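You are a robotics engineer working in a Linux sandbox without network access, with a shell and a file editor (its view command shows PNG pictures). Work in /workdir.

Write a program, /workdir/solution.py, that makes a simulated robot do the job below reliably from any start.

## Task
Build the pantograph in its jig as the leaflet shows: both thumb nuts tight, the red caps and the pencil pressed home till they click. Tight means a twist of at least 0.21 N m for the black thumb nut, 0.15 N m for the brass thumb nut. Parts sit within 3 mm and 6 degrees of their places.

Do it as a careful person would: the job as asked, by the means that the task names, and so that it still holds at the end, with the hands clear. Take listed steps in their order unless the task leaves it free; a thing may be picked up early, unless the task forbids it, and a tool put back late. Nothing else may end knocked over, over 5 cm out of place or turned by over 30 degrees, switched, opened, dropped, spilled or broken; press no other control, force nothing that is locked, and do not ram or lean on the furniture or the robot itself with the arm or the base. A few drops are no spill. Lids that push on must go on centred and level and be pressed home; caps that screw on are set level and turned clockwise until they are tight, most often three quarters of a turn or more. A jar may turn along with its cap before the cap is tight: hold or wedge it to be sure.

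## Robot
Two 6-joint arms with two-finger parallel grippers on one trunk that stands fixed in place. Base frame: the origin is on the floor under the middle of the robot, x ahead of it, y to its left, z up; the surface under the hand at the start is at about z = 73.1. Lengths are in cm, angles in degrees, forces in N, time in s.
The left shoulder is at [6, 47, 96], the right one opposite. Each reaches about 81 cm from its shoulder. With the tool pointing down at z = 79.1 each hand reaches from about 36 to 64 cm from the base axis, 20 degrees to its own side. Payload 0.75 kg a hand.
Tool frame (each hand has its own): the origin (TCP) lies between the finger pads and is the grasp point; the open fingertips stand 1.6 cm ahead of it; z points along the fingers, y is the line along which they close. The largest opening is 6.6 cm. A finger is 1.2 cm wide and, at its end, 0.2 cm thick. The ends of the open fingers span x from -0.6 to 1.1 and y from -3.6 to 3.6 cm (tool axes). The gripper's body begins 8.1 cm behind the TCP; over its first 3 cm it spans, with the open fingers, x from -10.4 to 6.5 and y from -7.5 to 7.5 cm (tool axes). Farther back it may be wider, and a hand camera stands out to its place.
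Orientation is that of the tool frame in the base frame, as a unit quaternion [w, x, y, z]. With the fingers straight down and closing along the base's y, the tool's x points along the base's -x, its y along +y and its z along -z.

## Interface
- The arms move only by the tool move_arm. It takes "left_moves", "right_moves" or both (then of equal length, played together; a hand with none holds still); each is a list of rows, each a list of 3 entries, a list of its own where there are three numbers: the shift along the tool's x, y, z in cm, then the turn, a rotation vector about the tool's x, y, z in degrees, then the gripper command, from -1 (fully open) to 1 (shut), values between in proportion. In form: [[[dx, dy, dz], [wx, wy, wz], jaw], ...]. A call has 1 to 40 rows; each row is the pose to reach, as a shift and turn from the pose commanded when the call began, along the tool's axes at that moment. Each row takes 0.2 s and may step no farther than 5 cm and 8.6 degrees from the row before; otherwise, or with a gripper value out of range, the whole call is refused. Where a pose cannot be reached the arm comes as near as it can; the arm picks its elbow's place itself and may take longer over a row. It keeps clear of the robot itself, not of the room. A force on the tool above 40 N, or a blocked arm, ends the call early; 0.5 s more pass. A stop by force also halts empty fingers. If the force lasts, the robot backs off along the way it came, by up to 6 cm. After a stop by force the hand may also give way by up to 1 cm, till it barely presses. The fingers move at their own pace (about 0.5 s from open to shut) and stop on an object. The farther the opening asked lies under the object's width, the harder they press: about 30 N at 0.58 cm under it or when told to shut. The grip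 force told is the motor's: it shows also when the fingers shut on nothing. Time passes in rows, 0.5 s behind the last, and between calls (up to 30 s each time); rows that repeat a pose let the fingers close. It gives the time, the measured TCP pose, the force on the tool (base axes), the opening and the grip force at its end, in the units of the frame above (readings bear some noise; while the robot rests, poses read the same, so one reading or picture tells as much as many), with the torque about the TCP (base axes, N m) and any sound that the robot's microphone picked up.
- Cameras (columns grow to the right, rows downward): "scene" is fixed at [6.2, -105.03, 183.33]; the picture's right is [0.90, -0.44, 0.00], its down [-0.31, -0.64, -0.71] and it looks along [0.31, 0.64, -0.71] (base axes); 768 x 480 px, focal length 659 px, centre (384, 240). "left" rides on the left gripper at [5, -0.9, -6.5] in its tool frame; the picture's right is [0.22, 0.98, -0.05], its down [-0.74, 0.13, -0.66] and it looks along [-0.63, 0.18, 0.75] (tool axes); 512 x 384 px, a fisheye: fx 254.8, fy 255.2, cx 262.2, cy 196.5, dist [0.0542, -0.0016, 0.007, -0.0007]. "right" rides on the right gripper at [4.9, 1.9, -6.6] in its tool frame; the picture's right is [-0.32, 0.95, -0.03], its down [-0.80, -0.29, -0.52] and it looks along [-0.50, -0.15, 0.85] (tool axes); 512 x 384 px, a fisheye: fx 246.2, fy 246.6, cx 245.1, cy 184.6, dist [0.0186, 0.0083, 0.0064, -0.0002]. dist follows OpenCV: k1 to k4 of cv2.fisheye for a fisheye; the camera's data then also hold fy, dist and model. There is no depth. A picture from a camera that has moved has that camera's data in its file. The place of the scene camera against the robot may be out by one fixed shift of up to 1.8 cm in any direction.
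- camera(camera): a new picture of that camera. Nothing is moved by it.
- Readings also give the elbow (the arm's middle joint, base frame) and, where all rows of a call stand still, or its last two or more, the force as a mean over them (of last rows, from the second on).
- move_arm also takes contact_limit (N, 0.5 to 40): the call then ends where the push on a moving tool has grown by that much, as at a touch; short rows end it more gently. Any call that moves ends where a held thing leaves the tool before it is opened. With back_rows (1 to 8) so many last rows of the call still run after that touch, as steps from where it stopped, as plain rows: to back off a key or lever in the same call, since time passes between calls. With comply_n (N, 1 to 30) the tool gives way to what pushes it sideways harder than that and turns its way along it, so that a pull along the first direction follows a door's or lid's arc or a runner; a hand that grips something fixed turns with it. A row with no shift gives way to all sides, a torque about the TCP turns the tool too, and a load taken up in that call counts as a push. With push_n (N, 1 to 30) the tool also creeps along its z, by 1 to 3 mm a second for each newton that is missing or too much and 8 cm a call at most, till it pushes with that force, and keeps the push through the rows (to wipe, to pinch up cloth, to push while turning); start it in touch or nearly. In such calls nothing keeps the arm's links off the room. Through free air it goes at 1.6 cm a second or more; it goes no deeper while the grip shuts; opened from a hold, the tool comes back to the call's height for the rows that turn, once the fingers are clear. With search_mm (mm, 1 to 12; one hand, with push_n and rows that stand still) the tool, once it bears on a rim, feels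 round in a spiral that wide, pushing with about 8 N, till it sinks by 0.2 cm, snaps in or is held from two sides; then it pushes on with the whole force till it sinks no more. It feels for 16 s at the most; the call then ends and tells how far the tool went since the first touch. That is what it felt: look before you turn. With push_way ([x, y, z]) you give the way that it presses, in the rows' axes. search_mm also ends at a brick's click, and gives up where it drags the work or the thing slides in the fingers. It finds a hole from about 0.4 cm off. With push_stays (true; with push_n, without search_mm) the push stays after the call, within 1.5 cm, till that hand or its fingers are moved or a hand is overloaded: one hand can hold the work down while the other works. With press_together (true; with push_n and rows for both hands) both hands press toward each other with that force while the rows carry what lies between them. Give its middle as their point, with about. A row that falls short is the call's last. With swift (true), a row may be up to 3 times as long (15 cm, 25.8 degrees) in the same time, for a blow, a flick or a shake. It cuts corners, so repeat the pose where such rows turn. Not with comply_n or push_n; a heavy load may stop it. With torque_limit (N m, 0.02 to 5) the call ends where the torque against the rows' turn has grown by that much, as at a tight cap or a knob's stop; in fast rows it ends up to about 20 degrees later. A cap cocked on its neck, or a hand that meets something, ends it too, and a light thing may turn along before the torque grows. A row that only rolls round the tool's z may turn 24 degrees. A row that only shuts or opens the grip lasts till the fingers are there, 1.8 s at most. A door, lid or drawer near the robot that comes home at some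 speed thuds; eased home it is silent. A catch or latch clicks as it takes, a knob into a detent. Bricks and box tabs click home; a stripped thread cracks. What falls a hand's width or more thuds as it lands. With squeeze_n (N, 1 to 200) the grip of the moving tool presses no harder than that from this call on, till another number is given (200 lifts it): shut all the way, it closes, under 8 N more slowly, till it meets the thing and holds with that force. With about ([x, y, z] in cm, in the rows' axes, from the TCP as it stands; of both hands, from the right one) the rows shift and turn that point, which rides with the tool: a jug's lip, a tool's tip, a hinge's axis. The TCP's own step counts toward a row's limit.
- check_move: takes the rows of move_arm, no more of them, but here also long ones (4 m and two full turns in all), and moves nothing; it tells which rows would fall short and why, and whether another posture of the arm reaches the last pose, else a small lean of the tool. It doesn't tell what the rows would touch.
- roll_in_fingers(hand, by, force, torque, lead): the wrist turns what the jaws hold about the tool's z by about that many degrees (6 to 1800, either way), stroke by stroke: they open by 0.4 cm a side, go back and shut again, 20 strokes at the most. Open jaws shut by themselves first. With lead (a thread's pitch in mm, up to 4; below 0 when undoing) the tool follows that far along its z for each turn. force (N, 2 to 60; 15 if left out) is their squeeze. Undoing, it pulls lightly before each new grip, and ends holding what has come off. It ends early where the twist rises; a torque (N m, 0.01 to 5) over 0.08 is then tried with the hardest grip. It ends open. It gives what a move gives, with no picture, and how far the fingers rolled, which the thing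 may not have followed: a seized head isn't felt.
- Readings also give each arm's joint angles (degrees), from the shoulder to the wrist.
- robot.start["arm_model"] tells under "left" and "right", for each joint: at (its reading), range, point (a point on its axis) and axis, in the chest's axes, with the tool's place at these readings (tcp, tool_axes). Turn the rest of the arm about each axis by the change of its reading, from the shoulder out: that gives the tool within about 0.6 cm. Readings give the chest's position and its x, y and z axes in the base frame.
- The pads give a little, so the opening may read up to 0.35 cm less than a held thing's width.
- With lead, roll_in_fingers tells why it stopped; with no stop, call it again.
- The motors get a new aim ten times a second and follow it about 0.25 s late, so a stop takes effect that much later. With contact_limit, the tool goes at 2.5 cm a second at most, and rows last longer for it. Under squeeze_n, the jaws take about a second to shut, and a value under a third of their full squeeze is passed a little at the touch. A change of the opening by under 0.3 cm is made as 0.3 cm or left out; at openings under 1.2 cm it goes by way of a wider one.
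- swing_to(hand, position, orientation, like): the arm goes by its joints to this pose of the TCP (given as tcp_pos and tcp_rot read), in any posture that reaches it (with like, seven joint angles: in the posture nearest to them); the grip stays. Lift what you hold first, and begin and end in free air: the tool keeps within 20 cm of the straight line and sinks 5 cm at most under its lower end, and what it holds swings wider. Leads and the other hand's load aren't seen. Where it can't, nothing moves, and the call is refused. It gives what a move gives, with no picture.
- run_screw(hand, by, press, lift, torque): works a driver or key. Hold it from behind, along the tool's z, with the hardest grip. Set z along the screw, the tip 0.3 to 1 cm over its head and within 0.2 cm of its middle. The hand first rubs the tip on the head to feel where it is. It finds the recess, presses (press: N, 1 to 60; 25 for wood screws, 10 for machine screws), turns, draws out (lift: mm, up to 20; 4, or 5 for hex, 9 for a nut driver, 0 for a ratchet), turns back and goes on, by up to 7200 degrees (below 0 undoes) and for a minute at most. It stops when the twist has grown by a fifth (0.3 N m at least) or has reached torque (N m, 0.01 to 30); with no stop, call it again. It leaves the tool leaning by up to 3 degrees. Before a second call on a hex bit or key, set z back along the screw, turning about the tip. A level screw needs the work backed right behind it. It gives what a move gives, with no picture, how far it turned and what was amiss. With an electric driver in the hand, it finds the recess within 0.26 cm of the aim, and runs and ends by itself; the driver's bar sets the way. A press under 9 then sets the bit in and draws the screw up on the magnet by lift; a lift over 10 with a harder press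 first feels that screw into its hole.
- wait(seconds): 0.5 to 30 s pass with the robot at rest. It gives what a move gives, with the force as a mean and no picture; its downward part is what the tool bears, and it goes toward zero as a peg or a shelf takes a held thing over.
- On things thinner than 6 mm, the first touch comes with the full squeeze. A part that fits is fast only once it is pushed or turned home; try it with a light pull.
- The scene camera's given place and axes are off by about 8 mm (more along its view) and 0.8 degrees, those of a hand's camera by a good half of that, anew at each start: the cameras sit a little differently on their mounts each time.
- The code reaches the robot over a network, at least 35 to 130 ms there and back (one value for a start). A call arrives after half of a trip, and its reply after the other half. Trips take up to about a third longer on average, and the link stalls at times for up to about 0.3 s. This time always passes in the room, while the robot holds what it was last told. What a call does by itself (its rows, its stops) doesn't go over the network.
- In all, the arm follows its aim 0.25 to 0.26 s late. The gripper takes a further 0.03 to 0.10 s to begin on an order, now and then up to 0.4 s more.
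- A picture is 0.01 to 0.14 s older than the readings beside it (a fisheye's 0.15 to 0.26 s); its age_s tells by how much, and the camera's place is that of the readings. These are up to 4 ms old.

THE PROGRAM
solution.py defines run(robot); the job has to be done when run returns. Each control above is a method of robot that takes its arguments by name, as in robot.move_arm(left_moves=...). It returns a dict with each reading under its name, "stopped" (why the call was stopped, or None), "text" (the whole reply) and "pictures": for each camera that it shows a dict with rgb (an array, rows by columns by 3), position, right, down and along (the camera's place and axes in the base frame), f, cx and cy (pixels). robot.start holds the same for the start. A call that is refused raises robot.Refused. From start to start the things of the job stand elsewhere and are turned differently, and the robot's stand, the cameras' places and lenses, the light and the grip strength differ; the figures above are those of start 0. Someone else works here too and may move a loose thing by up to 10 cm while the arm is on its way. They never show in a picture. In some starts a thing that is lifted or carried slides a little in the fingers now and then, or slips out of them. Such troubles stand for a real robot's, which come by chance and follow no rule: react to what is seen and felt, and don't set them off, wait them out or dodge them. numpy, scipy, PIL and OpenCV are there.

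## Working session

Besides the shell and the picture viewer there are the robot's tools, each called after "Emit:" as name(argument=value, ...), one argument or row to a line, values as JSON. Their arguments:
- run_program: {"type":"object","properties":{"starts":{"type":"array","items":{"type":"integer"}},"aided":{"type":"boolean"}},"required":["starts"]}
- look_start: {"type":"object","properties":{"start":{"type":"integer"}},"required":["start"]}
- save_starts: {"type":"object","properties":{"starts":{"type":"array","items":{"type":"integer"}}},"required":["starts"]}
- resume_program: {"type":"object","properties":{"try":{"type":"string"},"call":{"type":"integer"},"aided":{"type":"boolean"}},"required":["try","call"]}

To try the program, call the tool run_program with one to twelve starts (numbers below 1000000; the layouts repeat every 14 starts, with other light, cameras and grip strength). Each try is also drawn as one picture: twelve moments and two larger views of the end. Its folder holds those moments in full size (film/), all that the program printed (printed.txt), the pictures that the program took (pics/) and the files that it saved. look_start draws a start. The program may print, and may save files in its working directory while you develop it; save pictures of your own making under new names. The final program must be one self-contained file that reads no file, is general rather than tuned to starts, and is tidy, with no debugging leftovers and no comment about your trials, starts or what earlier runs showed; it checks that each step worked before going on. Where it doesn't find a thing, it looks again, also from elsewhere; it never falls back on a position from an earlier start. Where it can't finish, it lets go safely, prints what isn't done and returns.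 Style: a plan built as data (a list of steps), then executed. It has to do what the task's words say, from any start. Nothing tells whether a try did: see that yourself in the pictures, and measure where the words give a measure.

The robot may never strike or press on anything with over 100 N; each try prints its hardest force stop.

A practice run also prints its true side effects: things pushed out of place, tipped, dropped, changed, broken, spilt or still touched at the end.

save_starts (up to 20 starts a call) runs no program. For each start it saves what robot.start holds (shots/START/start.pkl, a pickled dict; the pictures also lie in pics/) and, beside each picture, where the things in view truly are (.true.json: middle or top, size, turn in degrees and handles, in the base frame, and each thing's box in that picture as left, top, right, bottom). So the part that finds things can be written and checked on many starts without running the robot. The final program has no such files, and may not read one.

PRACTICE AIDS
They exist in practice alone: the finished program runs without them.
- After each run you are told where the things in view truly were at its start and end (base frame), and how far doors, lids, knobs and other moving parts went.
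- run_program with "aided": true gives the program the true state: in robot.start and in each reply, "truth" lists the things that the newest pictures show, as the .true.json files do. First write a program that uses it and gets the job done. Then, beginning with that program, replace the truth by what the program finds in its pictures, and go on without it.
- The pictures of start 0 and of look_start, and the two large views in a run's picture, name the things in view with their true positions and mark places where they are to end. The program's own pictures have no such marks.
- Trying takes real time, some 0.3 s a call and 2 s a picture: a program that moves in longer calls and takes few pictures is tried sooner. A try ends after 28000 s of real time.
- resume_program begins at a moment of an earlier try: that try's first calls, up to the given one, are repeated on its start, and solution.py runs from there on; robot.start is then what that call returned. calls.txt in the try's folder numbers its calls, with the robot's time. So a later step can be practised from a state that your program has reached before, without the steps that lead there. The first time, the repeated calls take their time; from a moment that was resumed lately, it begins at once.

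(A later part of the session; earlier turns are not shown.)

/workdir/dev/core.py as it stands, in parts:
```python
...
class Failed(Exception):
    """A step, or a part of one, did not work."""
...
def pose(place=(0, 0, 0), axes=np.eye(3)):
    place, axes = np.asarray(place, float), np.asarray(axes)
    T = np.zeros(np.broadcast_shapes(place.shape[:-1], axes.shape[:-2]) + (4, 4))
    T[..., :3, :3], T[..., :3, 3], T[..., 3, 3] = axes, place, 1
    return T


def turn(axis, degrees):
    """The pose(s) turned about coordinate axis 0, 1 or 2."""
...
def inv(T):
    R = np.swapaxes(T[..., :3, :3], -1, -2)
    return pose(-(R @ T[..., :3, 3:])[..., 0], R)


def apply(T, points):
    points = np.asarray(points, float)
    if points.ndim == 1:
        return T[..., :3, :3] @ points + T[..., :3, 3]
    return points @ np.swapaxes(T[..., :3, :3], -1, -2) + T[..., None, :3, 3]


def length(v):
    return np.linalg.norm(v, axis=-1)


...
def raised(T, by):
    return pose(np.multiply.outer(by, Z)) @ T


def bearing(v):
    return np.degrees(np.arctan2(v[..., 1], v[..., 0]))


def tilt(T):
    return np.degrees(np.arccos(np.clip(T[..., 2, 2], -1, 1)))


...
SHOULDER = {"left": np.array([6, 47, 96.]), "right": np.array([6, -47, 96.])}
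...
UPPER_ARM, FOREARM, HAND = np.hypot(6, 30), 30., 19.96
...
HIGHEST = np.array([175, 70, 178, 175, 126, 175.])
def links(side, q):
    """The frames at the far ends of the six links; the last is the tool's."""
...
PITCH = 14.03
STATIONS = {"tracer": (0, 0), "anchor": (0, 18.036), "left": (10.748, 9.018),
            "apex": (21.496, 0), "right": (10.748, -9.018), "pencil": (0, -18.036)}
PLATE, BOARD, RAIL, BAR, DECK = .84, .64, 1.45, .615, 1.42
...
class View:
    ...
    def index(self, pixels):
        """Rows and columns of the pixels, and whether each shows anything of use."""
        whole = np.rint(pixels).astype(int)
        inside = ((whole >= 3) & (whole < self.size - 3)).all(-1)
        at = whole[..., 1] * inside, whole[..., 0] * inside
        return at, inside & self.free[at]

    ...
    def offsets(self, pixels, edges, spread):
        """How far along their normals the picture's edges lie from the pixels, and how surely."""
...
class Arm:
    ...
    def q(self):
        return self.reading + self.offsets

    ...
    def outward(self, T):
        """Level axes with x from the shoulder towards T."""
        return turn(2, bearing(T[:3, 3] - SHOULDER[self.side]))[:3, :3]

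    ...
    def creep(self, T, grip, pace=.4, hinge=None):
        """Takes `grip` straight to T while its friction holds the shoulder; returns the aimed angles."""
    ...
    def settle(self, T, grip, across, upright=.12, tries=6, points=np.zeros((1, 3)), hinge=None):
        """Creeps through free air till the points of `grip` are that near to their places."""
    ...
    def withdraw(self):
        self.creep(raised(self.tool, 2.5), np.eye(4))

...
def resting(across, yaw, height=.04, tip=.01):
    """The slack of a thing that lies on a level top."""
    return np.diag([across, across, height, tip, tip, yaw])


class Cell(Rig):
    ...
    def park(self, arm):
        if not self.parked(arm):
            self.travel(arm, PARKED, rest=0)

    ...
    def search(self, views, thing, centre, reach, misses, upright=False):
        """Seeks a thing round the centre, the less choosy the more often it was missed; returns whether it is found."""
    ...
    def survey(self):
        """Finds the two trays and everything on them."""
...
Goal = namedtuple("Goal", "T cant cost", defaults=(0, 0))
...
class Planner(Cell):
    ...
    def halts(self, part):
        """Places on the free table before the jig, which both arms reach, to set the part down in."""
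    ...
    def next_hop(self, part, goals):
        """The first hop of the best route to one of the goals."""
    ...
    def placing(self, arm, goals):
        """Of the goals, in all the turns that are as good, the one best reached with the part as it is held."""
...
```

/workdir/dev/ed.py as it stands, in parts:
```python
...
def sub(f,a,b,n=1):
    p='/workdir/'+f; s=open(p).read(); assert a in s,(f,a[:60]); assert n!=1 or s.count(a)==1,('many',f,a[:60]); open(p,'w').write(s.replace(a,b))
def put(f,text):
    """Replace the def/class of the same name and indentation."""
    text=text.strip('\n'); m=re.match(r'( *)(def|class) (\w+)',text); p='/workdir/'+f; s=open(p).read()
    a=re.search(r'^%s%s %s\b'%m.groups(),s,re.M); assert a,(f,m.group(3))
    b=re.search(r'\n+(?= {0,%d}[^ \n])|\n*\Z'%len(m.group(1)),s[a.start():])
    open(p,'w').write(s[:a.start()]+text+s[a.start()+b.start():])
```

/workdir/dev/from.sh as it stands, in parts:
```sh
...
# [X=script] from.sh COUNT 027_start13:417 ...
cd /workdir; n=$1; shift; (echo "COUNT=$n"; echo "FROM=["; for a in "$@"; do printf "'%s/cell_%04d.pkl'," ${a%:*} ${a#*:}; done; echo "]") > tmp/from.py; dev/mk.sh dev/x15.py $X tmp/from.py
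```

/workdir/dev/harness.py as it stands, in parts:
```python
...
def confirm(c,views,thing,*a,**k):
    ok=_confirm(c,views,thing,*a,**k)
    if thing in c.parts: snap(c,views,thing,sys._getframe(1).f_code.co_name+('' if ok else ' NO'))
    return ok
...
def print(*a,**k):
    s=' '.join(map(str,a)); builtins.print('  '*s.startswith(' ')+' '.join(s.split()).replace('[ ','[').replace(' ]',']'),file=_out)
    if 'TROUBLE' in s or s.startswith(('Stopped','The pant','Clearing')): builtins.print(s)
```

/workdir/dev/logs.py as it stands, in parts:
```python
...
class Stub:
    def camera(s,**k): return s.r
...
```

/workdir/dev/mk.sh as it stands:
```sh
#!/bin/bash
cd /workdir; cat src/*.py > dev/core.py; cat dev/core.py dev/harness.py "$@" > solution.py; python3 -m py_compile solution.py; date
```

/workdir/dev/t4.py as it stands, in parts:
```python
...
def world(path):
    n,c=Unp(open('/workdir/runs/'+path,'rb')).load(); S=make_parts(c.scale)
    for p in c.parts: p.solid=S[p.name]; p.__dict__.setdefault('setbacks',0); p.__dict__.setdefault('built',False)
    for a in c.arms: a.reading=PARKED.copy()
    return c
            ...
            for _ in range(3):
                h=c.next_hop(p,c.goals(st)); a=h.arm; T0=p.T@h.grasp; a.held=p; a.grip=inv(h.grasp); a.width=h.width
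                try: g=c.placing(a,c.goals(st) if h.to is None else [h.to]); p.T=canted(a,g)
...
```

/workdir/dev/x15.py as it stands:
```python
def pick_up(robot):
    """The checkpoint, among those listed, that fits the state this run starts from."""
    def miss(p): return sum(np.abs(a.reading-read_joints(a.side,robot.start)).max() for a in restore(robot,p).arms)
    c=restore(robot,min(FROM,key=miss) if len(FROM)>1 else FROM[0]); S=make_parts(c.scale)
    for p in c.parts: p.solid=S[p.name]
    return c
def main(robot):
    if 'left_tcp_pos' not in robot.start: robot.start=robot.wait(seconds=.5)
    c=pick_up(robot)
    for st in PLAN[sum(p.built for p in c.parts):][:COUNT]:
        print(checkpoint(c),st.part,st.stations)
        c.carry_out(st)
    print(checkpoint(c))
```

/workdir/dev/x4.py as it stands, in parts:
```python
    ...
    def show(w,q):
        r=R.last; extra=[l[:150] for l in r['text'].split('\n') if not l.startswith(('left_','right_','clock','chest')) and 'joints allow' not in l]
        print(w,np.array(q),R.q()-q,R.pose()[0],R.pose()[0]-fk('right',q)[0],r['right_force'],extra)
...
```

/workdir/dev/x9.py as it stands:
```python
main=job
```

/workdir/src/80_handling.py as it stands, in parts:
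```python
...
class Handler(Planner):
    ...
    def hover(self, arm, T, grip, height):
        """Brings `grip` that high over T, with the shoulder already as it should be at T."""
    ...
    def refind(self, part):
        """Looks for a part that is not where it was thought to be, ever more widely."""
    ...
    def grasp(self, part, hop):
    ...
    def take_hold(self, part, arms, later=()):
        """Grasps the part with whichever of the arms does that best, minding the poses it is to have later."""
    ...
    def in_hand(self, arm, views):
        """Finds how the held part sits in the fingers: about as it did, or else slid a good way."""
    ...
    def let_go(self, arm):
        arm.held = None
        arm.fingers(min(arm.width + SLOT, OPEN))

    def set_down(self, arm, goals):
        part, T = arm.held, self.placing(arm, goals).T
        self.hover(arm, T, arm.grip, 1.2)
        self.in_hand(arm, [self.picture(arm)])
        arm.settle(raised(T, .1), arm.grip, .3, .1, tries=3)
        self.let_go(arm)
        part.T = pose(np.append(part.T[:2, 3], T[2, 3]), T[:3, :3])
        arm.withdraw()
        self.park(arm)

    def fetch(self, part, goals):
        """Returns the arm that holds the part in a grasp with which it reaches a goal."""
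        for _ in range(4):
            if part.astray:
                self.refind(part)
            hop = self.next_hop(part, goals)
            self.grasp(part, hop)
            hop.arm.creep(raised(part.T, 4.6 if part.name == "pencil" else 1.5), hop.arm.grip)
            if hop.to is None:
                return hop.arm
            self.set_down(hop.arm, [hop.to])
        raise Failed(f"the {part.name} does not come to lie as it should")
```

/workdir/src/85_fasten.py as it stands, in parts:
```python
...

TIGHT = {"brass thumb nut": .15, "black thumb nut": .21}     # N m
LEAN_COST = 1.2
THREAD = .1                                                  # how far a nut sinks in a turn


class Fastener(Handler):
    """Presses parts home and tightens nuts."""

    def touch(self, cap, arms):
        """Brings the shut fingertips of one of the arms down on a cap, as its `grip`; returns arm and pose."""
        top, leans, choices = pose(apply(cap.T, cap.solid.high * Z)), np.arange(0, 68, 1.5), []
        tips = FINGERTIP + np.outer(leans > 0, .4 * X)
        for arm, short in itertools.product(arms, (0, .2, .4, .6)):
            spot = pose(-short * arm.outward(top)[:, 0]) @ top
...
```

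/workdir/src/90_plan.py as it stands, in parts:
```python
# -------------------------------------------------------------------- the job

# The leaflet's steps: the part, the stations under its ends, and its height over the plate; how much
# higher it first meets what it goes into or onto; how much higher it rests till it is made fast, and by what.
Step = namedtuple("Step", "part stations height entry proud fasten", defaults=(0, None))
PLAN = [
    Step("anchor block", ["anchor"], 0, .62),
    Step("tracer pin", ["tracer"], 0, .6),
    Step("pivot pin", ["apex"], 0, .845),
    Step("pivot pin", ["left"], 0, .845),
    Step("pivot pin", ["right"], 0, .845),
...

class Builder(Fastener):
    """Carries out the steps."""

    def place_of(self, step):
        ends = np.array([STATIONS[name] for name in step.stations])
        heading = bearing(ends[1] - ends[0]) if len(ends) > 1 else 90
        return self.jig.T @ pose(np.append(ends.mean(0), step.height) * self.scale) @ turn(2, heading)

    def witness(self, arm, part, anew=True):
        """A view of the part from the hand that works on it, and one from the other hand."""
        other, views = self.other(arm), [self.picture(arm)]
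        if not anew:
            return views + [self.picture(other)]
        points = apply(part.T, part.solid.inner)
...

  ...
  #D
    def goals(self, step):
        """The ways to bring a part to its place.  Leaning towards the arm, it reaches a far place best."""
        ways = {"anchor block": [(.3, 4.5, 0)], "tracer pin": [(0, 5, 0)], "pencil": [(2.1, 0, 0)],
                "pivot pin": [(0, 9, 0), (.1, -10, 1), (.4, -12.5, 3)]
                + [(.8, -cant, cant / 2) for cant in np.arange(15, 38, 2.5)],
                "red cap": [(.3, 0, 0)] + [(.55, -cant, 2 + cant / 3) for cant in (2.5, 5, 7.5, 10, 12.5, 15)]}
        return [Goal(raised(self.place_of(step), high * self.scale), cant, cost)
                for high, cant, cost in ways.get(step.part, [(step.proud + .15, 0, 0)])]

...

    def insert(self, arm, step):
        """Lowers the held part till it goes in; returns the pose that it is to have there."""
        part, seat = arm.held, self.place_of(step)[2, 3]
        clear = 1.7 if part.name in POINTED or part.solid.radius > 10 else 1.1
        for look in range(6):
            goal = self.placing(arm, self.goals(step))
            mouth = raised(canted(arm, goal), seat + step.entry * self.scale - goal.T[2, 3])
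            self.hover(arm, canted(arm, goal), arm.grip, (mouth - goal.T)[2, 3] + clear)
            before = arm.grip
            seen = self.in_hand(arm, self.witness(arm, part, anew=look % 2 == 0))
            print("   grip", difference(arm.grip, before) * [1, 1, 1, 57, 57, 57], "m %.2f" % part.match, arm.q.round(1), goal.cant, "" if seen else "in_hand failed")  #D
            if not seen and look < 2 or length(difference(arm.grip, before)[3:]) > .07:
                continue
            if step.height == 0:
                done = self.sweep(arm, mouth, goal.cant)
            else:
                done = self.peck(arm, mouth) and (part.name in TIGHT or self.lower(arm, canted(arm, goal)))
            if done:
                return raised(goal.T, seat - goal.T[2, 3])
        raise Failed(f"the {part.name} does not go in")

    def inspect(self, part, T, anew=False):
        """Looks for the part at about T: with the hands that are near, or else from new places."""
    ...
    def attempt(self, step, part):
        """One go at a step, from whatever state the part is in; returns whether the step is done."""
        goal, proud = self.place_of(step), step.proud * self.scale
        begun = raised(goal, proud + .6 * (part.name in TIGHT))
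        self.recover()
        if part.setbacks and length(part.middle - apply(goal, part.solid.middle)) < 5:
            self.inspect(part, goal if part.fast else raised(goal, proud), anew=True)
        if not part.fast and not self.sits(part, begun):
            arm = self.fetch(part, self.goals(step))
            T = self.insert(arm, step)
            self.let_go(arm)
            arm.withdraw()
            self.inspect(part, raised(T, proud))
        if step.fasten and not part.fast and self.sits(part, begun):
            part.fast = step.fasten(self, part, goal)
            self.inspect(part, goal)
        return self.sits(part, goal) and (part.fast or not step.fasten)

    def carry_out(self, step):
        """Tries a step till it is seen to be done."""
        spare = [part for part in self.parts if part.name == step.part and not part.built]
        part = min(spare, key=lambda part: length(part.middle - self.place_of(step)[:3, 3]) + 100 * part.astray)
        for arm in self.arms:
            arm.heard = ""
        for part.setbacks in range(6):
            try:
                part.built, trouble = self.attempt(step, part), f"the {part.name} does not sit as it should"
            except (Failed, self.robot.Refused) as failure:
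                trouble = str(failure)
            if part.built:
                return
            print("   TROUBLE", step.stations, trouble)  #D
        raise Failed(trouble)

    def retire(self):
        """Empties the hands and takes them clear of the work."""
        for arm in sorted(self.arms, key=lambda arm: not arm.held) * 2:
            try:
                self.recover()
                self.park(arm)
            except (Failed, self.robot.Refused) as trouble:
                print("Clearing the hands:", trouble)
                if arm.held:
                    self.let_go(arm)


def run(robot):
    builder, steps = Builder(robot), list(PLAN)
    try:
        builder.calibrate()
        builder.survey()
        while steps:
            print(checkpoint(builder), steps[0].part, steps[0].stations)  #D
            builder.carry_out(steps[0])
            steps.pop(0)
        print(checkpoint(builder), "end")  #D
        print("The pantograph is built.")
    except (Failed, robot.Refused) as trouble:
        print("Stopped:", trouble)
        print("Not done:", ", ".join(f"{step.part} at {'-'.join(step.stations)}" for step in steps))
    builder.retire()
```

Emit:
resume_program(
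  try="043_start2",
  call=76,
  aided=true,
)

```text
start 2: the program ran to its end; ended at 332 s after 55 calls; force stops 0; side effects: pg short low is still touched; picture: runs/048_start2/film.png
truly, at the start (base frame, cm): anchor block middle [72.4, -33.1, 74.6], turned -126.0 degrees; tracer pin middle [64.0, -43.3, 74.8], turned 71.0 degrees; pivot pin middle [58.9, -31.7, 74.9], turned 148.0 degrees; pivot pin middle [56.5, -32.9, 74.9], turned 11.0 degrees; pivot pin middle [54.4, -37.7, 74.9], turned -144.0 degrees; anchor bar middle [37.9, 40.2, 74.3], turned 179.0 degrees; pencil bar middle [39.0, 33.6, 75.0], turned -171.0 degrees; short bar middle [34.3, 28.6, 74.3], turned 15.0 degrees; short bar middle [36.4, 24.0, 74.3], turned -161.0 degrees; black thumb nut middle [69.0, -41.1, 73.9], turned -176.0 degrees; brass thumb nut middle [66.1, -38.1, 73.9], turned -10.0 degrees; pivot cap middle [62.3, -32.7, 73.8], turned -97.0 degrees; pivot cap middle [58.9, -35.9, 73.8], turned -167.0 degrees; pivot cap middle [57.3, -41.3, 73.8], turned -101.0 degrees; green pencil middle [70.0, -45.6, 77.7], turned 159.0 degrees; parts board middle [64.3, -37.1, 75.0], turned -111.0 degrees
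truly, at the end (base frame, cm): anchor block middle [72.4, -33.1, 74.6], turned -126.0 degrees; tracer pin middle [64.0, -43.3, 74.8], turned 71.0 degrees; pivot pin middle [67.5, 1.2, 75.2], turned -57.0 degrees; pivot pin middle [56.5, -32.9, 74.9], turned 11.0 degrees; pivot pin middle [54.4, -37.7, 74.9], turned -144.0 degrees; anchor bar middle [37.9, 40.2, 74.3], turned 179.0 degrees; pencil bar middle [39.0, 33.6, 75.0], turned -171.0 degrees; short bar middle [62.5, 5.6, 76.1], turned 138.0 degrees; short bar middle [36.4, 24.0, 74.3], turned -161.0 degrees; black thumb nut middle [69.0, -41.1, 73.9], turned -176.0 degrees; brass thumb nut middle [66.1, -38.1, 73.9], turned -10.0 degrees; pivot cap middle [62.3, -32.7, 73.8], turned -97.0 degrees; pivot cap middle [58.9, -35.9, 73.8], turned -167.0 degrees; pivot cap middle [57.3, -41.3, 73.8], turned -101.0 degrees; green pencil middle [70.0, -45.6, 77.7], turned 159.0 degrees; leaflet middle [83.9, 7.0, 86.2], turned -84.0 degrees
```

```bash
cd /workdir && cat runs/048_start2/trace.txt
```

```text
  picked right w 0.45/0.57 m 0.76 lean 45 [0.05 -0.58 1.93] [0.07 -0.6 1.86]
  picked left w 1.75/1.86 m 0.70 lean 40 [2.5 0. -0.18] [2.5 -0. -0.11]
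  seen True True [0. 0.13 0.03]
  settled [-1.93 -6.63 4.19] tilt 4 [57. 56. 30. 38. -46.] TRUE [-1.93 -6.64 1.77] 0
  on [-2.01 -6.69 3.23] tilt 1 [57. 60. 35. 32. -52.] TRUE [-1.99 -6.56 1.77] 2
  down [-1.99 -6.83 2.43] tilt 3 [57. 65. 45. 23. -63.] TRUE [-2.01 -6.7 1.77] 2
109
  15 0.0 0.0 [-2.04 -6.74 1.97] tilt 14 [57. 59. 27. 35. -21.] TRUE [-2.21 -6.6 1.77] 1
  40 0.0 0.3 [-1.95 -7.41 2.41] tilt 39 [58. 55. 32. 38. 12.] TRUE [-1.91 -7. 1.77] 25
  65 0.0 0.6 [-2.35 -8.31 2.13] tilt 64 [57. 61. 64. 36. 7.] TRUE [-2.13 -7.54 1.57] 50
  65 3.0 0.6 [-1.47 -4.5 1.59] tilt 65 [57. 62. 63. 29. 14.] TRUE [-1.46 -4.28 1.57] 48
  65 1.6 0.6 [-1. -3.25 2.03] tilt 65 [57. 61. 62. 28. 16.] TRUE [-0.88 -2.72 1.67] 48
  65 0.9 1.4 [-0.77 -2.43 2.67] tilt 65 [57. 60. 61. 30. 16.] TRUE [-0.68 -1.81 2.37] 48
  65 0.2 1.4 [-0.37 -2.08 3.07] tilt 65 [57. 59. 60. 29. 18.] TRUE [-0.11 -1.25 2.37] 48
  50 -0.1 0.9 [-0.62 -1.48 2.37] tilt 51 [58. 58. 29. 23. 42.] TRUE [-0.39 -0.71 1.87] 48
  35 -0.1 0.8 [-0.55 -1.18 2.59] tilt 37 [58. 57. 17. 27. 35.] TRUE [-0.45 -0.63 1.97] 36
  20 -0.1 0.6 [-0.37 -0.76 2.58] tilt 21 [58. 58. 9. 27. 21.] TRUE [-0.33 -0.29 1.97] 21
  0 0.0 0.5 [-0.09 0.02 2.59] tilt 1 [57. 62. -11. 21. 17.] TRUE [-0.19 0.19 1.77] 2
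131
cpu 2 calls 55
```

```bash
cd /workdir
for d in runs/039*; do awk '/pencil bar/{f=1;next} /^[0-9]/{f=0} f' $d/trace.txt | grep -E "grip|picked right" | cut -c1-110; done; awk '/pencil bar/{f=1} /brass/{f=0} f' runs/039_start52/trace.txt | head -60
```

```text
  picked right w 1.96/2.03 m 0.84 lean 5 [0.07 -0. 0.16] [-0.01 -0. 0.19]
  grip [0.03 0. -0.03 -0.02 -0.14 -0.01] m 0.83 [27. 56.7 45.8 1.4 75.1 -16.2] 0
  picked right w 1.95/2.02 m 0.88 lean 10 [-0.01 0. 0.56] [0.02 0. 0.44]
  grip [0.01 0.02 -0.05 0.05 -0.08 0.02] m 0.81 [34.9 60.1 40.2 0.2 71.9 -2.5] 0
  picked right w 1.76/1.88 m 0.87 lean 20 [2.96 -0. 0.4] [2.9 0. 0.4]
  grip [-0.03 -0. -0.03 -0.13 -0.14 0.18] m 0.78 [40. 59.6 43.5 2. 60.3 -6.9] 0
  picked right w 1.86/1.94 m 0.90 lean 10 [0.11 -0. 0.27] [0.02 -0. 0.42]
  grip [0.01 0.01 -0.08 -0.12 0.07 0.21] m 0.79 [29. 55.6 49. 3.4 68.2 -17.9] 0
  picked right w 1.94/2.00 m 0.87 lean 10 [0.02 0. 0.41] [0.02 -0. 0.43]
  grip [0.02 0.01 -0.01 -0.18 -0.15 0.19] m 0.79 [34. 58.1 45.1 0.8 68.7 -4.7] 0
  picked right w 1.88/1.96 m 0.84 lean 5 [0.02 0. 0.3] [0.01 -0. 0.42]
  grip [0.02 0.02 0. -0.21 0.07 -0.13] m 0.83 [31.5 58. 43.4 1.3 75.8 -12.5] 0
  picked right w 1.76/1.83 m 0.90 lean 10 [-0.11 0. 0.57] [0.02 -0. 0.4]
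  picked right w 1.72/1.83 m 0.90 lean 10 [2.66 0. -0.17] [2.7 -0. -0.22]
  grip [0.02 0.02 -0.06 -0.24 -0.02 0.14] m 0.82 [35.5 53.3 54.7 0.7 65.9 -3.6] 0
  picked right w 1.69/1.75 m 0.88 lean 5 [0.08 -0. 0.33] [0.01 -0. 0.38]
  grip [0.03 0. -0.03 -0.06 -0.34 0.03] m 0.82 [32.9 61.3 40.7 1.3 76. -12.7] 0
  picked right w 1.95/2.02 m 0.81 lean 10 [0.07 -0. 0.39] [0.02 -0. 0.44]
  grip [0.03 0.01 0.07 0.19 0.14 0.22] m 0.72 [31.5 61.2 37.6 2. 73.6 -13.9] 0
  picked right w 1.78/1.85 m 0.81 lean 5 [0. 0. 0.39] [0.01 -0. 0.4]
  grip [-0.01 -0.02 -0. -0.03 0.13 -0.02] m 0.79 [34. 59.1 42.2 0.2 76.1 -1.2] 0
  picked right w 1.99/2.04 m 0.86 lean 10 [0.03 -0. 0.41] [0.02 -0. 0.44]
  picked right w 1.90/1.96 m 0.89 lean 5 [0.01 0. 0.42] [0.01 -0. 0.43]
  grip [-0.03 0.05 -0.01 -0.08 -0.07 0.06] m 0.82 [33.6 57.5 45. -0.1 74.6 -2.4] 0
283 pencil bar ['apex', 'pencil']
  picked left w 1.95/2.02 m 0.90 lean 0 [-0.09 -0. 0.27] [0. -0. 0.19]
  picked right w 1.95/2.02 m 0.81 lean 10 [0.07 -0. 0.39] [0.02 -0. 0.44]
  grip [0.03 0.01 0.07 0.19 0.14 0.22] m 0.72 [31.5 61.2 37.6 2. 73.6 -13.9] 0
  settled [-0.07 -0.01 0.38] [-0.1 1.2 -0.1] [12. -1. -0.]
  pecked [-0.25 0.01 -0.54] [0. 1.1 0.3] [15. -0. -3.]
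  pecked [-0.04 -0.01 -0.53] [-0.1 0.6 0.3] [13. 0. -1.]
  lower [-0.22 0. 0.16] [0. 0.5 0.3] [4. 0. 0.]
  seated True 0.87 255 [-0.1 -0.04 0.03 -0.13 -0.07 0.25]
316 red cap ['apex']
  picked right w 1.61/1.68 m 0.84 lean 54 [0.15 -0.11 1.2] [0.11 -0.12 1.06]
  grip [0.09 0.01 -0.15 0.01 0.8 0.3] m 0.75 [34.9 69.4 36. -4.2 23.5 2.7] 0
  settled [-0.1 0. 0.29] [-0.1 2.1 0.2] [14. 1. -3.]
  pecked [-0.17 0.03 -0.2] [0.1 1.2 0.1] [15. 1. -3.]
  pecked [-0.22 -0.02 -0.75] [-0. -0.1 0.] [14. 1. -2.]
  seated True 0.76 80 [-0.04 -0.01 0.03 -0.56 1.28 -4.25]
  touch right [34.6 67.4 47.7 -0.3 4.9 0.1] [-0.09 0.1 0.23]
  F5 0.0 [0.09 0.19 0.22] [10. -0. 4.]
  F10 -1.4 [-0.11 0.4 0.1] [3. 1. 13.]
  F14 0.3 [-0.21 0.4 0.08] [-12. 0. 20.]
  F18 3.4 [-0.21 0.31 0.07] [1. 1. 21.]
  F22 6.5 [-0.22 0.47 0.05] [-3. 0. 23.]
  [345] move_arm: stopped in row 6 (right hand): the force on the tool passed its limit at 40 N (the readings are from after the stop); the commanded pose is now the measured one []
  F26 9.9 [-0.7 0.7 -1.44] [-2. 1. 4.]
  seated True 0.74 78 [0.01 -0.04 0.2 -0.41 1.88 -3.75]
  TROUBLE ['apex'] the red cap does not sit as it should
  seated True 0.72 146 [0.18 -0. 0.03 2.84 -11.84 0.93]
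  touch right [34.6 66.9 49.8 -1.1 1.6 0.9] [-0.06 0.06 0.26]
  F5 0.0 [0.06 0.09 0.2] [7. 0. 9.]
  F10 -1.0 [-0.02 0.08 0.12] [-5. -1. 15.]
  [363] move_arm: None ['heard: snap']
  F14 -0.6 [-0.04 0.04 0.07] [8. 2. 17.]
  seated True 0.74 79 [0.01 -0.01 0.07 0.27 1.82 2.71]
367 red cap ['left']
  picked right w 1.60/1.68 m 0.78 lean 40 [0.03 0.1 0.98] [0.03 0.13 1.02]
  grip [0.04 0.01 -0.03 0.08 0.75 -0.15] m 0.86 [45.4 65.3 38.4 -0.6 38.8 0.6] 0
  settled [-0.03 -0.04 0.31] [-0.3 1.8 0.2] [-3. -0. -2.]
  pecked [-0.11 -0.06 0.03] [-0.2 1.8 0.1] [6. 0. -0.]
  pecked [-0.12 0.02 -0.33] [0.1 1.3 -0.] [7. -0. -1.]
  lower [0.12 -0.04 0.29] [-0.2 0.1 0.1] [11. 0. -1.]
  lower [0.02 -0.04 0.08] [-0.2 0.3 0.1] [10. -1. -2.]
  seated True 0.76 90 [0.02 -0. 0.05 -0.58 3.15 -1.61]
  touch left [-40.4 56.5 54.4 -0.3 39.3 0.2] [0.03 -0.04 0.15]
  F5 0.0 [-0.13 -0.1 0.09] [9. -1. 4.]
  F10 2.0 [-0.25 -0.08 0.1] [3. -1. 6.]
  [402] move_arm: None ['heard: snap']
  F14 5.8 [-0.2 -0.01 -0.03] [2. -1. 10.]
  seated True 0.78 94 [-0.03 0.05 0.08 1.37 0.36 -0.47]
407 red cap ['right']
  picked right w 1.58/1.68 m 0.76 lean 9 [0.06 -0.04 0.33] [0.08 -0.07 0.37]
  grip [0.04 0.02 0.06 -0.19 3.58 0.06] m 0.75 [32.5 61.3 38.9 -1.4 72. 0.6] 0
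  settled [-0.11 0.01 0.29] [-0.1 3.9 -0.] [13. 0. 0.]
  pecked [-0.12 0.04 -0.27] [-0.1 3.6 0.2] [13. 1. -1.]
  pecked [-0.04 0.02 -0.31] [-0.1 3.3 0.2] [13. 1. -0.]
  lower [0.04 0.05 0.01] [-0.1 2.8 0.3] [11. -0. -0.]
  seated True 0.76 90 [0.02 0.05 0.03 -0.18 1.92 -1.45]
  touch right [32.3 54.7 54.1 -0.4 55. 0.5] [0.1 0.12 0.09]
  F5 0.0 [0.08 0.27 0.07] [1. 0. 10.]
  [437] move_arm: None ['heard: snap']
  F10 -1.1 [-0.11 0.2 -0.03] [-4. -1. 12.]
```

```bash
cd /workdir && cp -r src tmp/src_before_far && python3 - <<'E'
import sys,re; sys.path.insert(0,'dev')
from ed import *
put('src/80_handling.py','''
    def fetch(self, part, goals):
        """Returns the arm that holds the part in a grasp with which it reaches a goal."""
        return self.lift(part, self.last_hop(part, goals))

    def last_hop(self, part, goals):
        """Takes the part through the halts that it needs; returns the hop from there to a goal."""
        for _ in range(4):
            if part.astray:
                self.refind(part)
            hop = self.next_hop(part, goals)
            if hop.to is None:
                return hop
            self.set_down(self.lift(part, hop), [hop.to])
        raise Failed(f"the {part.name} does not come to lie as it should")

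    def lift(self, part, hop):
        self.grasp(part, hop)
        hop.arm.creep(raised(part.T, 4.6 if part.name == "pencil" else 1.5), hop.arm.grip)
        return hop.arm

    def recover(self):
        """Puts down what the hands still hold."""
        for arm in self.arms:
            if arm.held:
                self.set_down(arm, self.halts(arm.held))

    def spare(self, name, T):
        """The part of that name, not yet built in, that is handiest for the place T."""
        return min((part for part in self.parts if part.name == name and not part.built),
                   key=lambda part: length(part.middle - T[:3, 3]) + 100 * part.astray)
''')
s=open('src/90_plan.py').read()
def cut(name):
    a=re.search(r'^    def %s\b'%name,s,re.M); b=re.search(r'\n+(?= {0,4}[^ \n#])|\n*\Z',s[a.start():]); return s[a.start():a.start()+b.start()]+'\n\n'
fit='''

# ----------------------------------------------------------- putting in place

TIGHT = {"brass thumb nut": .15, "black thumb nut": .21}     # N m


class Fitter(Handler):
    """Puts parts into their sockets and onto their pins, and sees whether they sit."""

'''+''.join(cut(n) for n in ('witness','st','goals','sweep','tug','lower','peck','insert','inspect','sits')).replace('  #D\n\n    def goals','  #D\n    def goals')
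open('src/82_fitting.py','w').write(fit.rstrip()+'\n')
f='src/82_fitting.py'
sub(f,'def goals(self, step):','def goals(self, step, place):')
sub(f,'raised(self.place_of(step), high','raised(place, high')
sub(f,'''(.4, -12.5, 3)]
                + [(.8, -cant, cant / 2) for cant in np.arange(15, 38, 2.5)],''','(.4, -12.5, 3)],')
sub(f,'''    def insert(self, arm, step):
        """Lowers the held part till it goes in; returns the pose that it is to have there."""
        part, seat = arm.held, self.place_of(step)[2, 3]''','''    def put(self, step, part, place):
        self.insert(self.fetch(part, self.goals(step, place)), step, place)

    def insert(self, arm, step, place):
        """Lowers the held part till it goes in, lets it go and looks at it."""
        part, seat = arm.held, place[2, 3]''')
sub(f,'self.goals(step))','self.goals(step, place))')
sub(f,'''                return raised(goal.T, seat - goal.T[2, 3])
''','''                self.let_go(arm)
                arm.withdraw()
                return self.inspect(part, raised(goal.T, seat + step.proud * self.scale - goal.T[2, 3]))
''')
f='src/85_fasten.py'
sub(f,'''TIGHT = {"brass thumb nut": .15, "black thumb nut": .21}     # N m
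LEAN_COST = 1.2
THREAD = .1                                                  # how far''','THREAD = .1                              # how far')
sub(f,'LEAN_COST','1.2'); sub(f,'Fastener(Handler)','Fastener(Fitter)')
open('src/87_reach.py','w').write('''

# ------------------------------------------------- beyond the fingers' reach

# A pin slides freely in a bar's hole, so it has to rest on something all the way.  Tipped, it rides up
# the socket's rim on its foot.  Each stage: the bar's lean, how much less the pin leans, and how far
# its foot is short of the place and above the plate.
TIP_OVER = [(15, 14, 0, 0), (40, 15, 0, .3), (65, 15, 0, .55)]
CLIMB_IN = [(65, 15, 3, .55), (65, 15, 1.65, .55), (65, 15, .9, 1.4), (65, 15, .25, 1.45),
            (50, 0, -.15, .95), (35, 0, -.15, .8), (20, 0, -.1, .6), (0, 0, 0, .45),
            (0, 0, -.7, .45), (0, 0, .6, .45), (0, 0, 0, .45)]


class Reacher(Fastener):
    """Works at an apex that the fingers do not reach, with other parts of the kit as tools."""

    def sight_pair(self, arm, thing, across, anew=True):
        """Fits both the held part and a thing next to it to the same views; returns whether both show."""
        views = self.witness(arm, min(thing, arm.held, key=lambda part: part.solid.radius), anew)
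        thing.slack = resting(across, .003)
        return self.in_hand(arm, views) and self.confirm(views, thing, .45)

    def wield(self, arm, eye, T, stages):
        """Leads a pin, whose stem is in the hole at `eye` of the held bar, through the stages."""
        for lean, play, short, high in stages:
            foot = arm.grip @ eye @ turn(2, 30) @ pose(-2.3 * self.scale * turn(0, -play)[:3, 2])
            spot = pose(T[:3, 3]) @ turn(2, bearing((arm.tool @ foot)[:3, 0]))
            arm.creep(spot @ pose(np.array([0, -short, high]) * self.scale) @ turn(0, lean), foot, .15, Z)
            print("   wield", lean, (arm.tool @ foot - T)[:3, 3] @ spot[:3, :3], arm.q[1:].round(), tell(self, "pivot pin", T))  #D

    def thread(self, arm, eye, pin, heading):
        """Lowers the hole at `eye` of the held bar over a standing pin."""
        def over(high):
            return pose(pin.T[:3, 3] + high * self.scale * Z, arm.outward(pin.T)) @ turn(2, heading)

        for look in range(4):
            self.hover(arm, over(3.7), arm.grip @ eye, 1.7)
            if self.sight_pair(arm, pin, .15):
                arm.settle(over(4.4), arm.grip @ eye, .06, .2)
                for high in 3.5, 2.6:
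                    arm.creep(over(high), arm.grip @ eye, pace=.1)
                seen = self.sight_pair(arm, pin, .15, anew=False)
                print("   threaded", seen, (arm.held.T @ eye - pin.T)[:3, 3], tell(self, "pivot pin", pin.T))  #D
                if seen and length((arm.held.T @ eye - over(2.6))[:3, 3] / (.3, .3, .7)) < 1:
                    return
        pin.astray = True
        raise Failed(f"the {arm.held.name} does not go over the {pin.name}")

    def lead_in(self, step, pin, place):
        """Stands the pin on the plate, and leads it from there into its socket with a short bar."""
        left, right = self.arms
        bar, eye = self.spare("short bar", place), pose(np.array([PITCH / 2, 0, BAR / 2]) * self.scale)
        stand = Goal(pose(-7 * right.outward(place)[:, 0]) @ place)
        if pin.astray or tilt(pin.T) > 10 or length((pin.T - stand.T)[:3, 3]) > 1.5:
            self.set_down(self.fetch(pin, [stand]), [stand])
        if bar.astray:
            self.refind(bar)
        over = pose(place[:3, 3] + 3 * Z, left.outward(place))
        self.take_hold(bar, [left], over @ np.array([turn(2, 30), turn(0, 30) @ turn(2, -30)]) @ inv(eye))
        home = Goal(bar.T)
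        if left.grip[2, 0] < 0:
            left.grip = left.grip @ turn(2, 180)
        left.withdraw()
        self.thread(left, eye, pin, 26)
        self.park(right)
        self.wield(left, eye, pin.T, TIP_OVER)
        pin.T, pin.astray = place, True
        self.wield(left, eye, place, CLIMB_IN)
        left.creep(raised(bar.T @ eye, 3), left.grip @ eye, pace=.2)
        self.set_down(left, [home])
        self.inspect(pin, place, anew=True)

    def put_with_cap(self, step, bar, place):
        """Puts the top bar on with a cap standing over its hole, so that the pin comes up into the cap."""
        perch = pose(np.array([-PITCH, 0, BAR]) * self.scale)
        cap, goals = self.spare("red cap", place), self.goals(step, place)
        hop = self.last_hop(bar, goals)
        arm = self.fetch(cap, [Goal(bar.T @ perch)])
        spin = inv(bar.T) @ self.placing(arm, [Goal(bar.T @ perch)]).T
        self.hover(arm, bar.T @ spin, arm.grip, 1.2)
        bar.astray = not self.sight_pair(arm, bar, .1)
        if bar.astray:
            raise Failed(f"the {bar.name} is not where it was")
        arm.settle(raised(bar.T @ spin, .08), arm.grip, .04, .08, tries=8)
        print("   perched", (cap.T - bar.T @ spin)[:3, 3])  #D
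        self.let_go(arm)
        arm.withdraw()
        arm = self.lift(bar, hop)
        cap.T = None
        self.hover(arm, place, arm.grip, step.entry + 2.5)
        cap.T = bar.T @ perch
        seen = self.sight_pair(arm, cap, .15)
        print("   rides", seen, "%.2f" % cap.match, (cap.T - bar.T @ perch)[:3, 3])  #D
        cap.T = None
        self.insert(arm, step, place)
        self.inspect(cap, place @ perch, anew=True)

    def prod_cap(self, cap, T):
        raise Failed("not yet")
''')
tail=s[s.index('    def retire'):]
open('src/90_plan.py','w').write('''

# -------------------------------------------------------------------- the job

# The leaflet's steps: the part, the stations under its ends, and its height over the plate; how much
# higher it first meets what it goes into or onto; how much higher it rests till it is made fast; what
# makes it fast, and what puts it in place.
Step = namedtuple("Step", "part stations height entry proud fasten put", defaults=(0, None, Fitter.put))
'''+s[s.index('PLAN = ['):s.index('\n\nclass Builder')]+'''# What is done differently where the apex lies too far off for the fingers, by the step's index.
FAR_APEX = {2: dict(put=Reacher.lead_in), 8: dict(put=Reacher.put_with_cap), 9: dict(fasten=Reacher.prod_cap)}


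class Builder(Reacher):
    """Carries out the steps."""

    def plan(self):
        """The steps as they suit the place of the jig."""
        top = apply(self.jig.T, np.append(STATIONS["apex"], 3.5) * self.scale)
        spans = []
        for arm in self.arms:
            stretched = np.r_[bearing(top - SHOULDER[arm.side]), HIGHEST[1] + arm.offsets[1], 0, 0, 0, 0]
            spans.append(length(top - links(arm.side, stretched)[1][:3, 3]))
        print("   spans", np.array(spans) - FOREARM - HAND)  #D
        changes = FAR_APEX if min(spans) > FOREARM + HAND + 1.2 else {}
        return [step._replace(**changes.get(k, {})) for k, step in enumerate(PLAN)]

'''+cut('place_of')+cut('attempt')+cut('carry_out')+tail)
f='src/90_plan.py'
sub(f,'''            arm = self.fetch(part, self.goals(step))
            T = self.insert(arm, step)
            self.let_go(arm)
            arm.withdraw()
            self.inspect(part, raised(T, proud))
''','''            step.put(self, step, part, goal)
''')
sub(f,'''        spare = [part for part in self.parts if part.name == step.part and not part.built]
        part = min(spare, key=lambda part: length(part.middle - self.place_of(step)[:3, 3]) + 100 * part.astray)
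''','''        part = self.spare(step.part, self.place_of(step))
''')
sub(f,'''        builder.survey()
''','''        builder.survey()
        steps = builder.plan()
''')
open('dev/harness.py','a').write('''
def tell(c,name,G):
    """True offset and tilt of a part near G, in aided runs."""
    if not globals().get('TELL') or not c.robot.start.get('truth') and not c.robot.truth: return ''
    for cam in ('scene','left','right'):
        c.robot.camera(camera=cam)
        for t in c.robot.truth:
            if t['name']==name and length(np.array(t['centre'])-G[:3,3])<10:
                return 'TRUE %s %d'%(np.array(t['centre'])-G[:3,3],t['tilt'])
''')
sub('dev/x15.py','in PLAN[','in c.plan()[')
E
sed -i 's/c.goals(st)/c.goals(st,G)/g' dev/t4.py; dev/mk.sh dev/x9.py; cat > dev/t10.py <<'E'
from t4 import *
for run in sorted(glob.glob('/workdir/runs/039*'))+sorted(glob.glob('/workdir/runs/043*')):
    c=world(sorted(glob.glob(run+'/cell_0*.pkl'))[0][14:]); print(int(run.split('start')[1])%14,end=' '); c.plan()
E
cd dev; python3 t10.py
```

```text
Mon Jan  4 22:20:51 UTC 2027
0    spans [ 9.29 -2.08]
1    spans [4.83 1.25]
3    spans [-1.26  5.7 ]
4    spans [ 6.78 -1.45]
6    spans [4.96 0.83]
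7    spans [ 5.24 -1.6 ]
8    spans [ 3.32 -0.04]
9    spans [ 4.14 -2.01]
10    spans [5.68 1.09]
11    spans [ 5.35 -1.75]
12    spans [ 3.36 -0.56]
13    spans [ 5.53 -1.56]
2    spans [2.85 3.35]
5    spans [2.96 2.44]
2    spans [2.86 3.29]
5    spans [2.93 2.37]
```

```bash
cd /workdir && sed -i 's/FOREARM + HAND + 1.2 /FOREARM + HAND + 1.4 /' src/90_plan.py && echo "TELL=1" > tmp/tell.py && dev/mk.sh dev/x9.py tmp/tell.py
```

```text
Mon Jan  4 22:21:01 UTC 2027
```

Emit:
run_program(
  starts=[2,5,16,19],
  aided=true,
)

```text
start 2: the program ran to its end; ended at 958 s after 432 calls; force stops 0; side effects: none; picture: runs/049_start2/film.png
truly, at the start (base frame, cm): anchor block middle [72.4, -33.1, 74.6], turned -126.0 degrees; tracer pin middle [64.0, -43.3, 74.8], turned 71.0 degrees; pivot pin middle [58.9, -31.7, 74.9], turned 148.0 degrees; pivot pin middle [56.5, -32.9, 74.9], turned 11.0 degrees; pivot pin middle [54.4, -37.7, 74.9], turned -144.0 degrees; anchor bar middle [37.9, 40.2, 74.3], turned 179.0 degrees; pencil bar middle [39.0, 33.6, 75.0], turned -171.0 degrees; short bar middle [34.3, 28.6, 74.3], turned 15.0 degrees; short bar middle [36.4, 24.0, 74.3], turned -161.0 degrees; black thumb nut middle [69.0, -41.1, 73.9], turned -176.0 degrees; brass thumb nut middle [66.1, -38.1, 73.9], turned -10.0 degrees; pivot cap middle [62.3, -32.7, 73.8], turned -97.0 degrees; pivot cap middle [58.9, -35.9, 73.8], turned -167.0 degrees; pivot cap middle [57.3, -41.3, 73.8], turned -101.0 degrees; green pencil middle [70.0, -45.6, 77.7], turned 159.0 degrees; parts board middle [64.3, -37.1, 75.0], turned -111.0 degrees
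truly, at the end (base frame, cm): anchor block middle [46.3, 17.2, 74.9], turned -87.0 degrees; tracer pin middle [47.2, 0.1, 75.1], turned 93.0 degrees; pivot pin middle [67.5, 1.0, 75.1], turned -87.0 degrees; pivot pin middle [56.9, 9.1, 75.1], turned 63.0 degrees; pivot pin middle [57.7, -7.9, 75.1], turned -117.0 degrees; anchor bar middle [56.9, 9.1, 75.1], turned -37.0 degrees; pencil bar middle [57.7, -8.0, 76.4], turned -137.0 degrees; short bar middle [52.0, 4.5, 75.7], turned -137.0 degrees; short bar middle [52.4, -3.9, 75.1], turned -37.0 degrees; pivot cap middle [40.5, 8.4, 73.3], turned -31.0 degrees; pivot cap middle [58.8, -36.0, 73.8], turned -167.0 degrees; pivot cap middle [57.2, -41.3, 73.8], turned -101.0 degrees; green pencil middle [69.9, -45.6, 77.7], turned 159.0 degrees; parts board middle [40.9, 33.7, 73.3], turned -72.0 degrees
   TROUBLE ['anchor', 'apex'] the anchor bar cannot reach its place as it is held
   TROUBLE ['apex'] no grasp takes the red cap to its place
   TROUBLE ['apex'] no grasp takes the red cap to its place
   TROUBLE ['apex'] no grasp takes the red cap to its place
   TROUBLE ['apex'] no grasp takes the red cap to its place
   TROUBLE ['apex'] no grasp takes the red cap to its place
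   TROUBLE ['apex'] no grasp takes the red cap to its place
Stopped: no grasp takes the red cap to its place

start 5: the program ran to its end; ended at 1315 s after 567 calls; force stops 0; side effects: none; picture: runs/049_start5/film.png
truly, at the start (base frame, cm): anchor block middle [63.4, -32.1, 74.6], turned 23.0 degrees; tracer pin middle [57.6, -41.7, 74.9], turned 0.0 degrees; pivot pin middle [46.9, -28.0, 74.9], turned -27.0 degrees; pivot pin middle [48.9, -34.7, 74.9], turned 133.0 degrees; pivot pin middle [48.4, -40.5, 74.9], turned -147.0 degrees; anchor bar middle [46.7, 41.0, 74.2], turned 21.0 degrees; pencil bar middle [46.4, 36.6, 74.9], turned -160.0 degrees; short bar middle [42.2, 28.9, 74.2], turned -160.0 degrees; short bar middle [43.3, 23.6, 74.2], turned -149.0 degrees; black thumb nut middle [63.5, -38.7, 73.9], turned -85.0 degrees; brass thumb nut middle [56.6, -38.3, 73.9], turned 110.0 degrees; pivot cap middle [51.4, -27.9, 73.8], turned 17.0 degrees; pivot cap middle [52.8, -33.6, 73.8], turned -42.0 degrees; pivot cap middle [52.9, -42.0, 73.8], turned 163.0 degrees; green pencil middle [64.2, -42.1, 77.8], turned 177.0 degrees; parts board middle [56.0, -35.6, 75.0], turned -93.0 degrees
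truly, at the end (base frame, cm): anchor block middle [45.2, 16.4, 74.9], turned 93.0 degrees; tracer pin middle [46.1, -1.1, 75.2], turned 3.0 degrees; pivot pin middle [67.0, -0.3, 75.2], turned 62.0 degrees; pivot pin middle [56.2, 8.1, 75.2], turned -106.0 degrees; pivot pin middle [56.9, -9.4, 75.2], turned -118.0 degrees; anchor bar middle [56.1, 8.1, 75.1], turned -37.0 degrees; pencil bar middle [56.9, -9.4, 75.0], turned -138.0 degrees; short bar middle [51.1, 3.5, 75.7], turned 42.0 degrees; short bar middle [51.4, -5.2, 75.1], turned 142.0 degrees; pivot cap middle [78.6, -22.3, 73.3], turned -90.0 degrees; pivot cap middle [52.7, -42.0, 73.8], turned 163.0 degrees; leaflet middle [82.1, 7.0, 86.4], turned -86.0 degrees; parts board middle [55.8, -35.5, 75.0], turned -94.0 degrees; parts board middle [49.1, 33.5, 73.2], turned -76.0 degrees
   TROUBLE ['apex', 'pencil'] the pencil bar slipped from the fingers
   TROUBLE ['apex', 'pencil'] the pencil bar slipped from the fingers
   TROUBLE ['apex', 'pencil'] the fingers missed the pencil bar
   TROUBLE ['apex', 'pencil'] the pencil bar is not where it was
CRASH TypeError("'NoneType' object is not subscriptable") [('carry_out', 2044), ('attempt', 2030), ('sits', 1749), ('apply', 55)]

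start 16: the program ran to its end; ended at 1020 s after 447 calls; force stops 0; side effects: none; picture: runs/049_start16/film.png
truly, at the start (base frame, cm): anchor block middle [72.4, -33.2, 74.6], turned -126.0 degrees; tracer pin middle [64.0, -43.3, 74.8], turned 71.0 degrees; pivot pin middle [58.9, -31.7, 74.9], turned 148.0 degrees; pivot pin middle [56.5, -32.9, 74.9], turned 11.0 degrees; pivot pin middle [54.3, -37.8, 74.9], turned -144.0 degrees; anchor bar middle [37.9, 40.2, 74.3], turned 179.0 degrees; pencil bar middle [39.0, 33.6, 75.0], turned -171.0 degrees; short bar middle [34.3, 28.6, 74.3], turned 15.0 degrees; short bar middle [36.5, 24.0, 74.3], turned -161.0 degrees; black thumb nut middle [69.0, -41.1, 73.9], turned -176.0 degrees; brass thumb nut middle [66.0, -38.1, 73.9], turned -10.0 degrees; pivot cap middle [62.3, -32.7, 73.8], turned -97.0 degrees; pivot cap middle [58.9, -36.0, 73.8], turned -167.0 degrees; pivot cap middle [57.2, -41.3, 73.8], turned -101.0 degrees; green pencil middle [70.0, -45.6, 77.7], turned 159.0 degrees; large compass middle [44.5, -100.1, 74.5], turned -64.0 degrees
truly, at the end (base frame, cm): anchor block middle [46.3, 17.2, 74.9], turned -87.0 degrees; tracer pin middle [47.2, 0.2, 75.1], turned 93.0 degrees; pivot pin middle [67.5, 1.1, 75.1], turned -127.0 degrees; pivot pin middle [57.0, 9.2, 75.1], turned 63.0 degrees; pivot pin middle [57.8, -7.9, 75.1], turned -117.0 degrees; anchor bar middle [56.9, 9.2, 75.1], turned -37.0 degrees; pencil bar middle [57.9, -7.9, 76.4], turned -137.0 degrees; short bar middle [52.1, 4.7, 75.7], turned -137.0 degrees; short bar middle [52.5, -3.9, 75.1], turned -37.0 degrees; black thumb nut middle [69.0, -41.0, 73.9], turned -176.0 degrees;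 brass thumb nut middle [66.0, -38.1, 73.9], turned -10.0 degrees; pivot cap middle [53.7, 9.7, 74.2], turned -150.0 degrees; pivot cap middle [58.9, -35.9, 73.8], turned -167.0 degrees; pivot cap middle [57.3, -41.3, 73.8], turned -101.0 degrees; green pencil middle [70.0, -45.6, 77.7], turned 159.0 degrees; parts board middle [41.0, 33.7, 73.3], turned -72.0 degrees
   TROUBLE ['anchor'] the anchor block is not where it was
   TROUBLE ['anchor', 'apex'] the anchor bar cannot reach its place as it is held
   TROUBLE ['apex'] no grasp takes the red cap to its place
   TROUBLE ['apex'] no grasp takes the red cap to its place
   TROUBLE ['apex'] no grasp takes the red cap to its place
   TROUBLE ['apex'] no grasp takes the red cap to its place
   TROUBLE ['apex'] no grasp takes the red cap to its place
   TROUBLE ['apex'] no grasp takes the red cap to its place
Stopped: no grasp takes the red cap to its place

start 19: the program ran to its end; ended at 946 s after 426 calls; force stops 0; side effects: none; picture: runs/049_start19/film.png
truly, at the start (base frame, cm): anchor block middle [63.4, -32.1, 74.6], turned 23.0 degrees; tracer pin middle [57.6, -41.7, 74.9], turned 0.0 degrees; pivot pin middle [46.9, -28.0, 74.9], turned -27.0 degrees; pivot pin middle [48.9, -34.7, 74.9], turned 133.0 degrees; pivot pin middle [48.4, -40.5, 74.9], turned -147.0 degrees; anchor bar middle [46.7, 41.0, 74.2], turned 21.0 degrees; pencil bar middle [46.4, 36.6, 74.9], turned -160.0 degrees; short bar middle [42.2, 28.9, 74.2], turned -160.0 degrees; short bar middle [43.3, 23.6, 74.2], turned -149.0 degrees; black thumb nut middle [63.5, -38.7, 73.9], turned -85.0 degrees; brass thumb nut middle [56.6, -38.3, 73.9], turned 110.0 degrees; pivot cap middle [51.4, -27.9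, 73.8], turned 17.0 degrees; pivot cap middle [52.8, -33.6, 73.8], turned -42.0 degrees; pivot cap middle [52.9, -42.0, 73.8], turned 163.0 degrees; green pencil middle [64.2, -42.1, 77.8], turned 177.0 degrees; parts board middle [56.0, -35.6, 75.0], turned -93.0 degrees
truly, at the end (base frame, cm): anchor block middle [45.3, 16.3, 74.9], turned 92.0 degrees; tracer pin middle [46.1, -1.2, 75.2], turned 2.0 degrees; pivot pin middle [56.2, 8.0, 75.2], turned -106.0 degrees; pivot pin middle [56.9, -9.5, 75.2], turned -117.0 degrees; anchor bar middle [56.1, 8.0, 75.1], turned -38.0 degrees; pencil bar middle [56.9, -9.5, 76.4], turned -137.0 degrees; short bar middle [51.1, 3.5, 75.7], turned 43.0 degrees; short bar middle [51.5, -5.4, 75.1], turned 143.0 degrees; black thumb nut middle [63.5, -38.7, 73.9], turned -85.0 degrees; brass thumb nut middle [56.6, -38.3, 73.9], turned 110.0 degrees; pivot cap middle [66.9, -0.3, 76.9], turned 15.0 degrees; pivot cap middle [52.8, -33.6, 73.8], turned -42.0 degrees; pivot cap middle [52.8, -42.0, 73.8], turned 163.0 degrees; green pencil middle [64.2, -42.1, 77.8], turned 177.0 degrees; parts board middle [49.1, 33.5, 73.2], turned -76.0 degrees; parts board middle [55.9, -35.6, 75.0], turned -93.0 degrees
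   TROUBLE ['apex'] not yet
   TROUBLE ['apex'] not yet
   TROUBLE ['apex'] no grasp takes the red cap to its place
   TROUBLE ['apex'] not yet
   TROUBLE ['apex'] not yet
   TROUBLE ['apex'] not yet
Stopped: not yet
```

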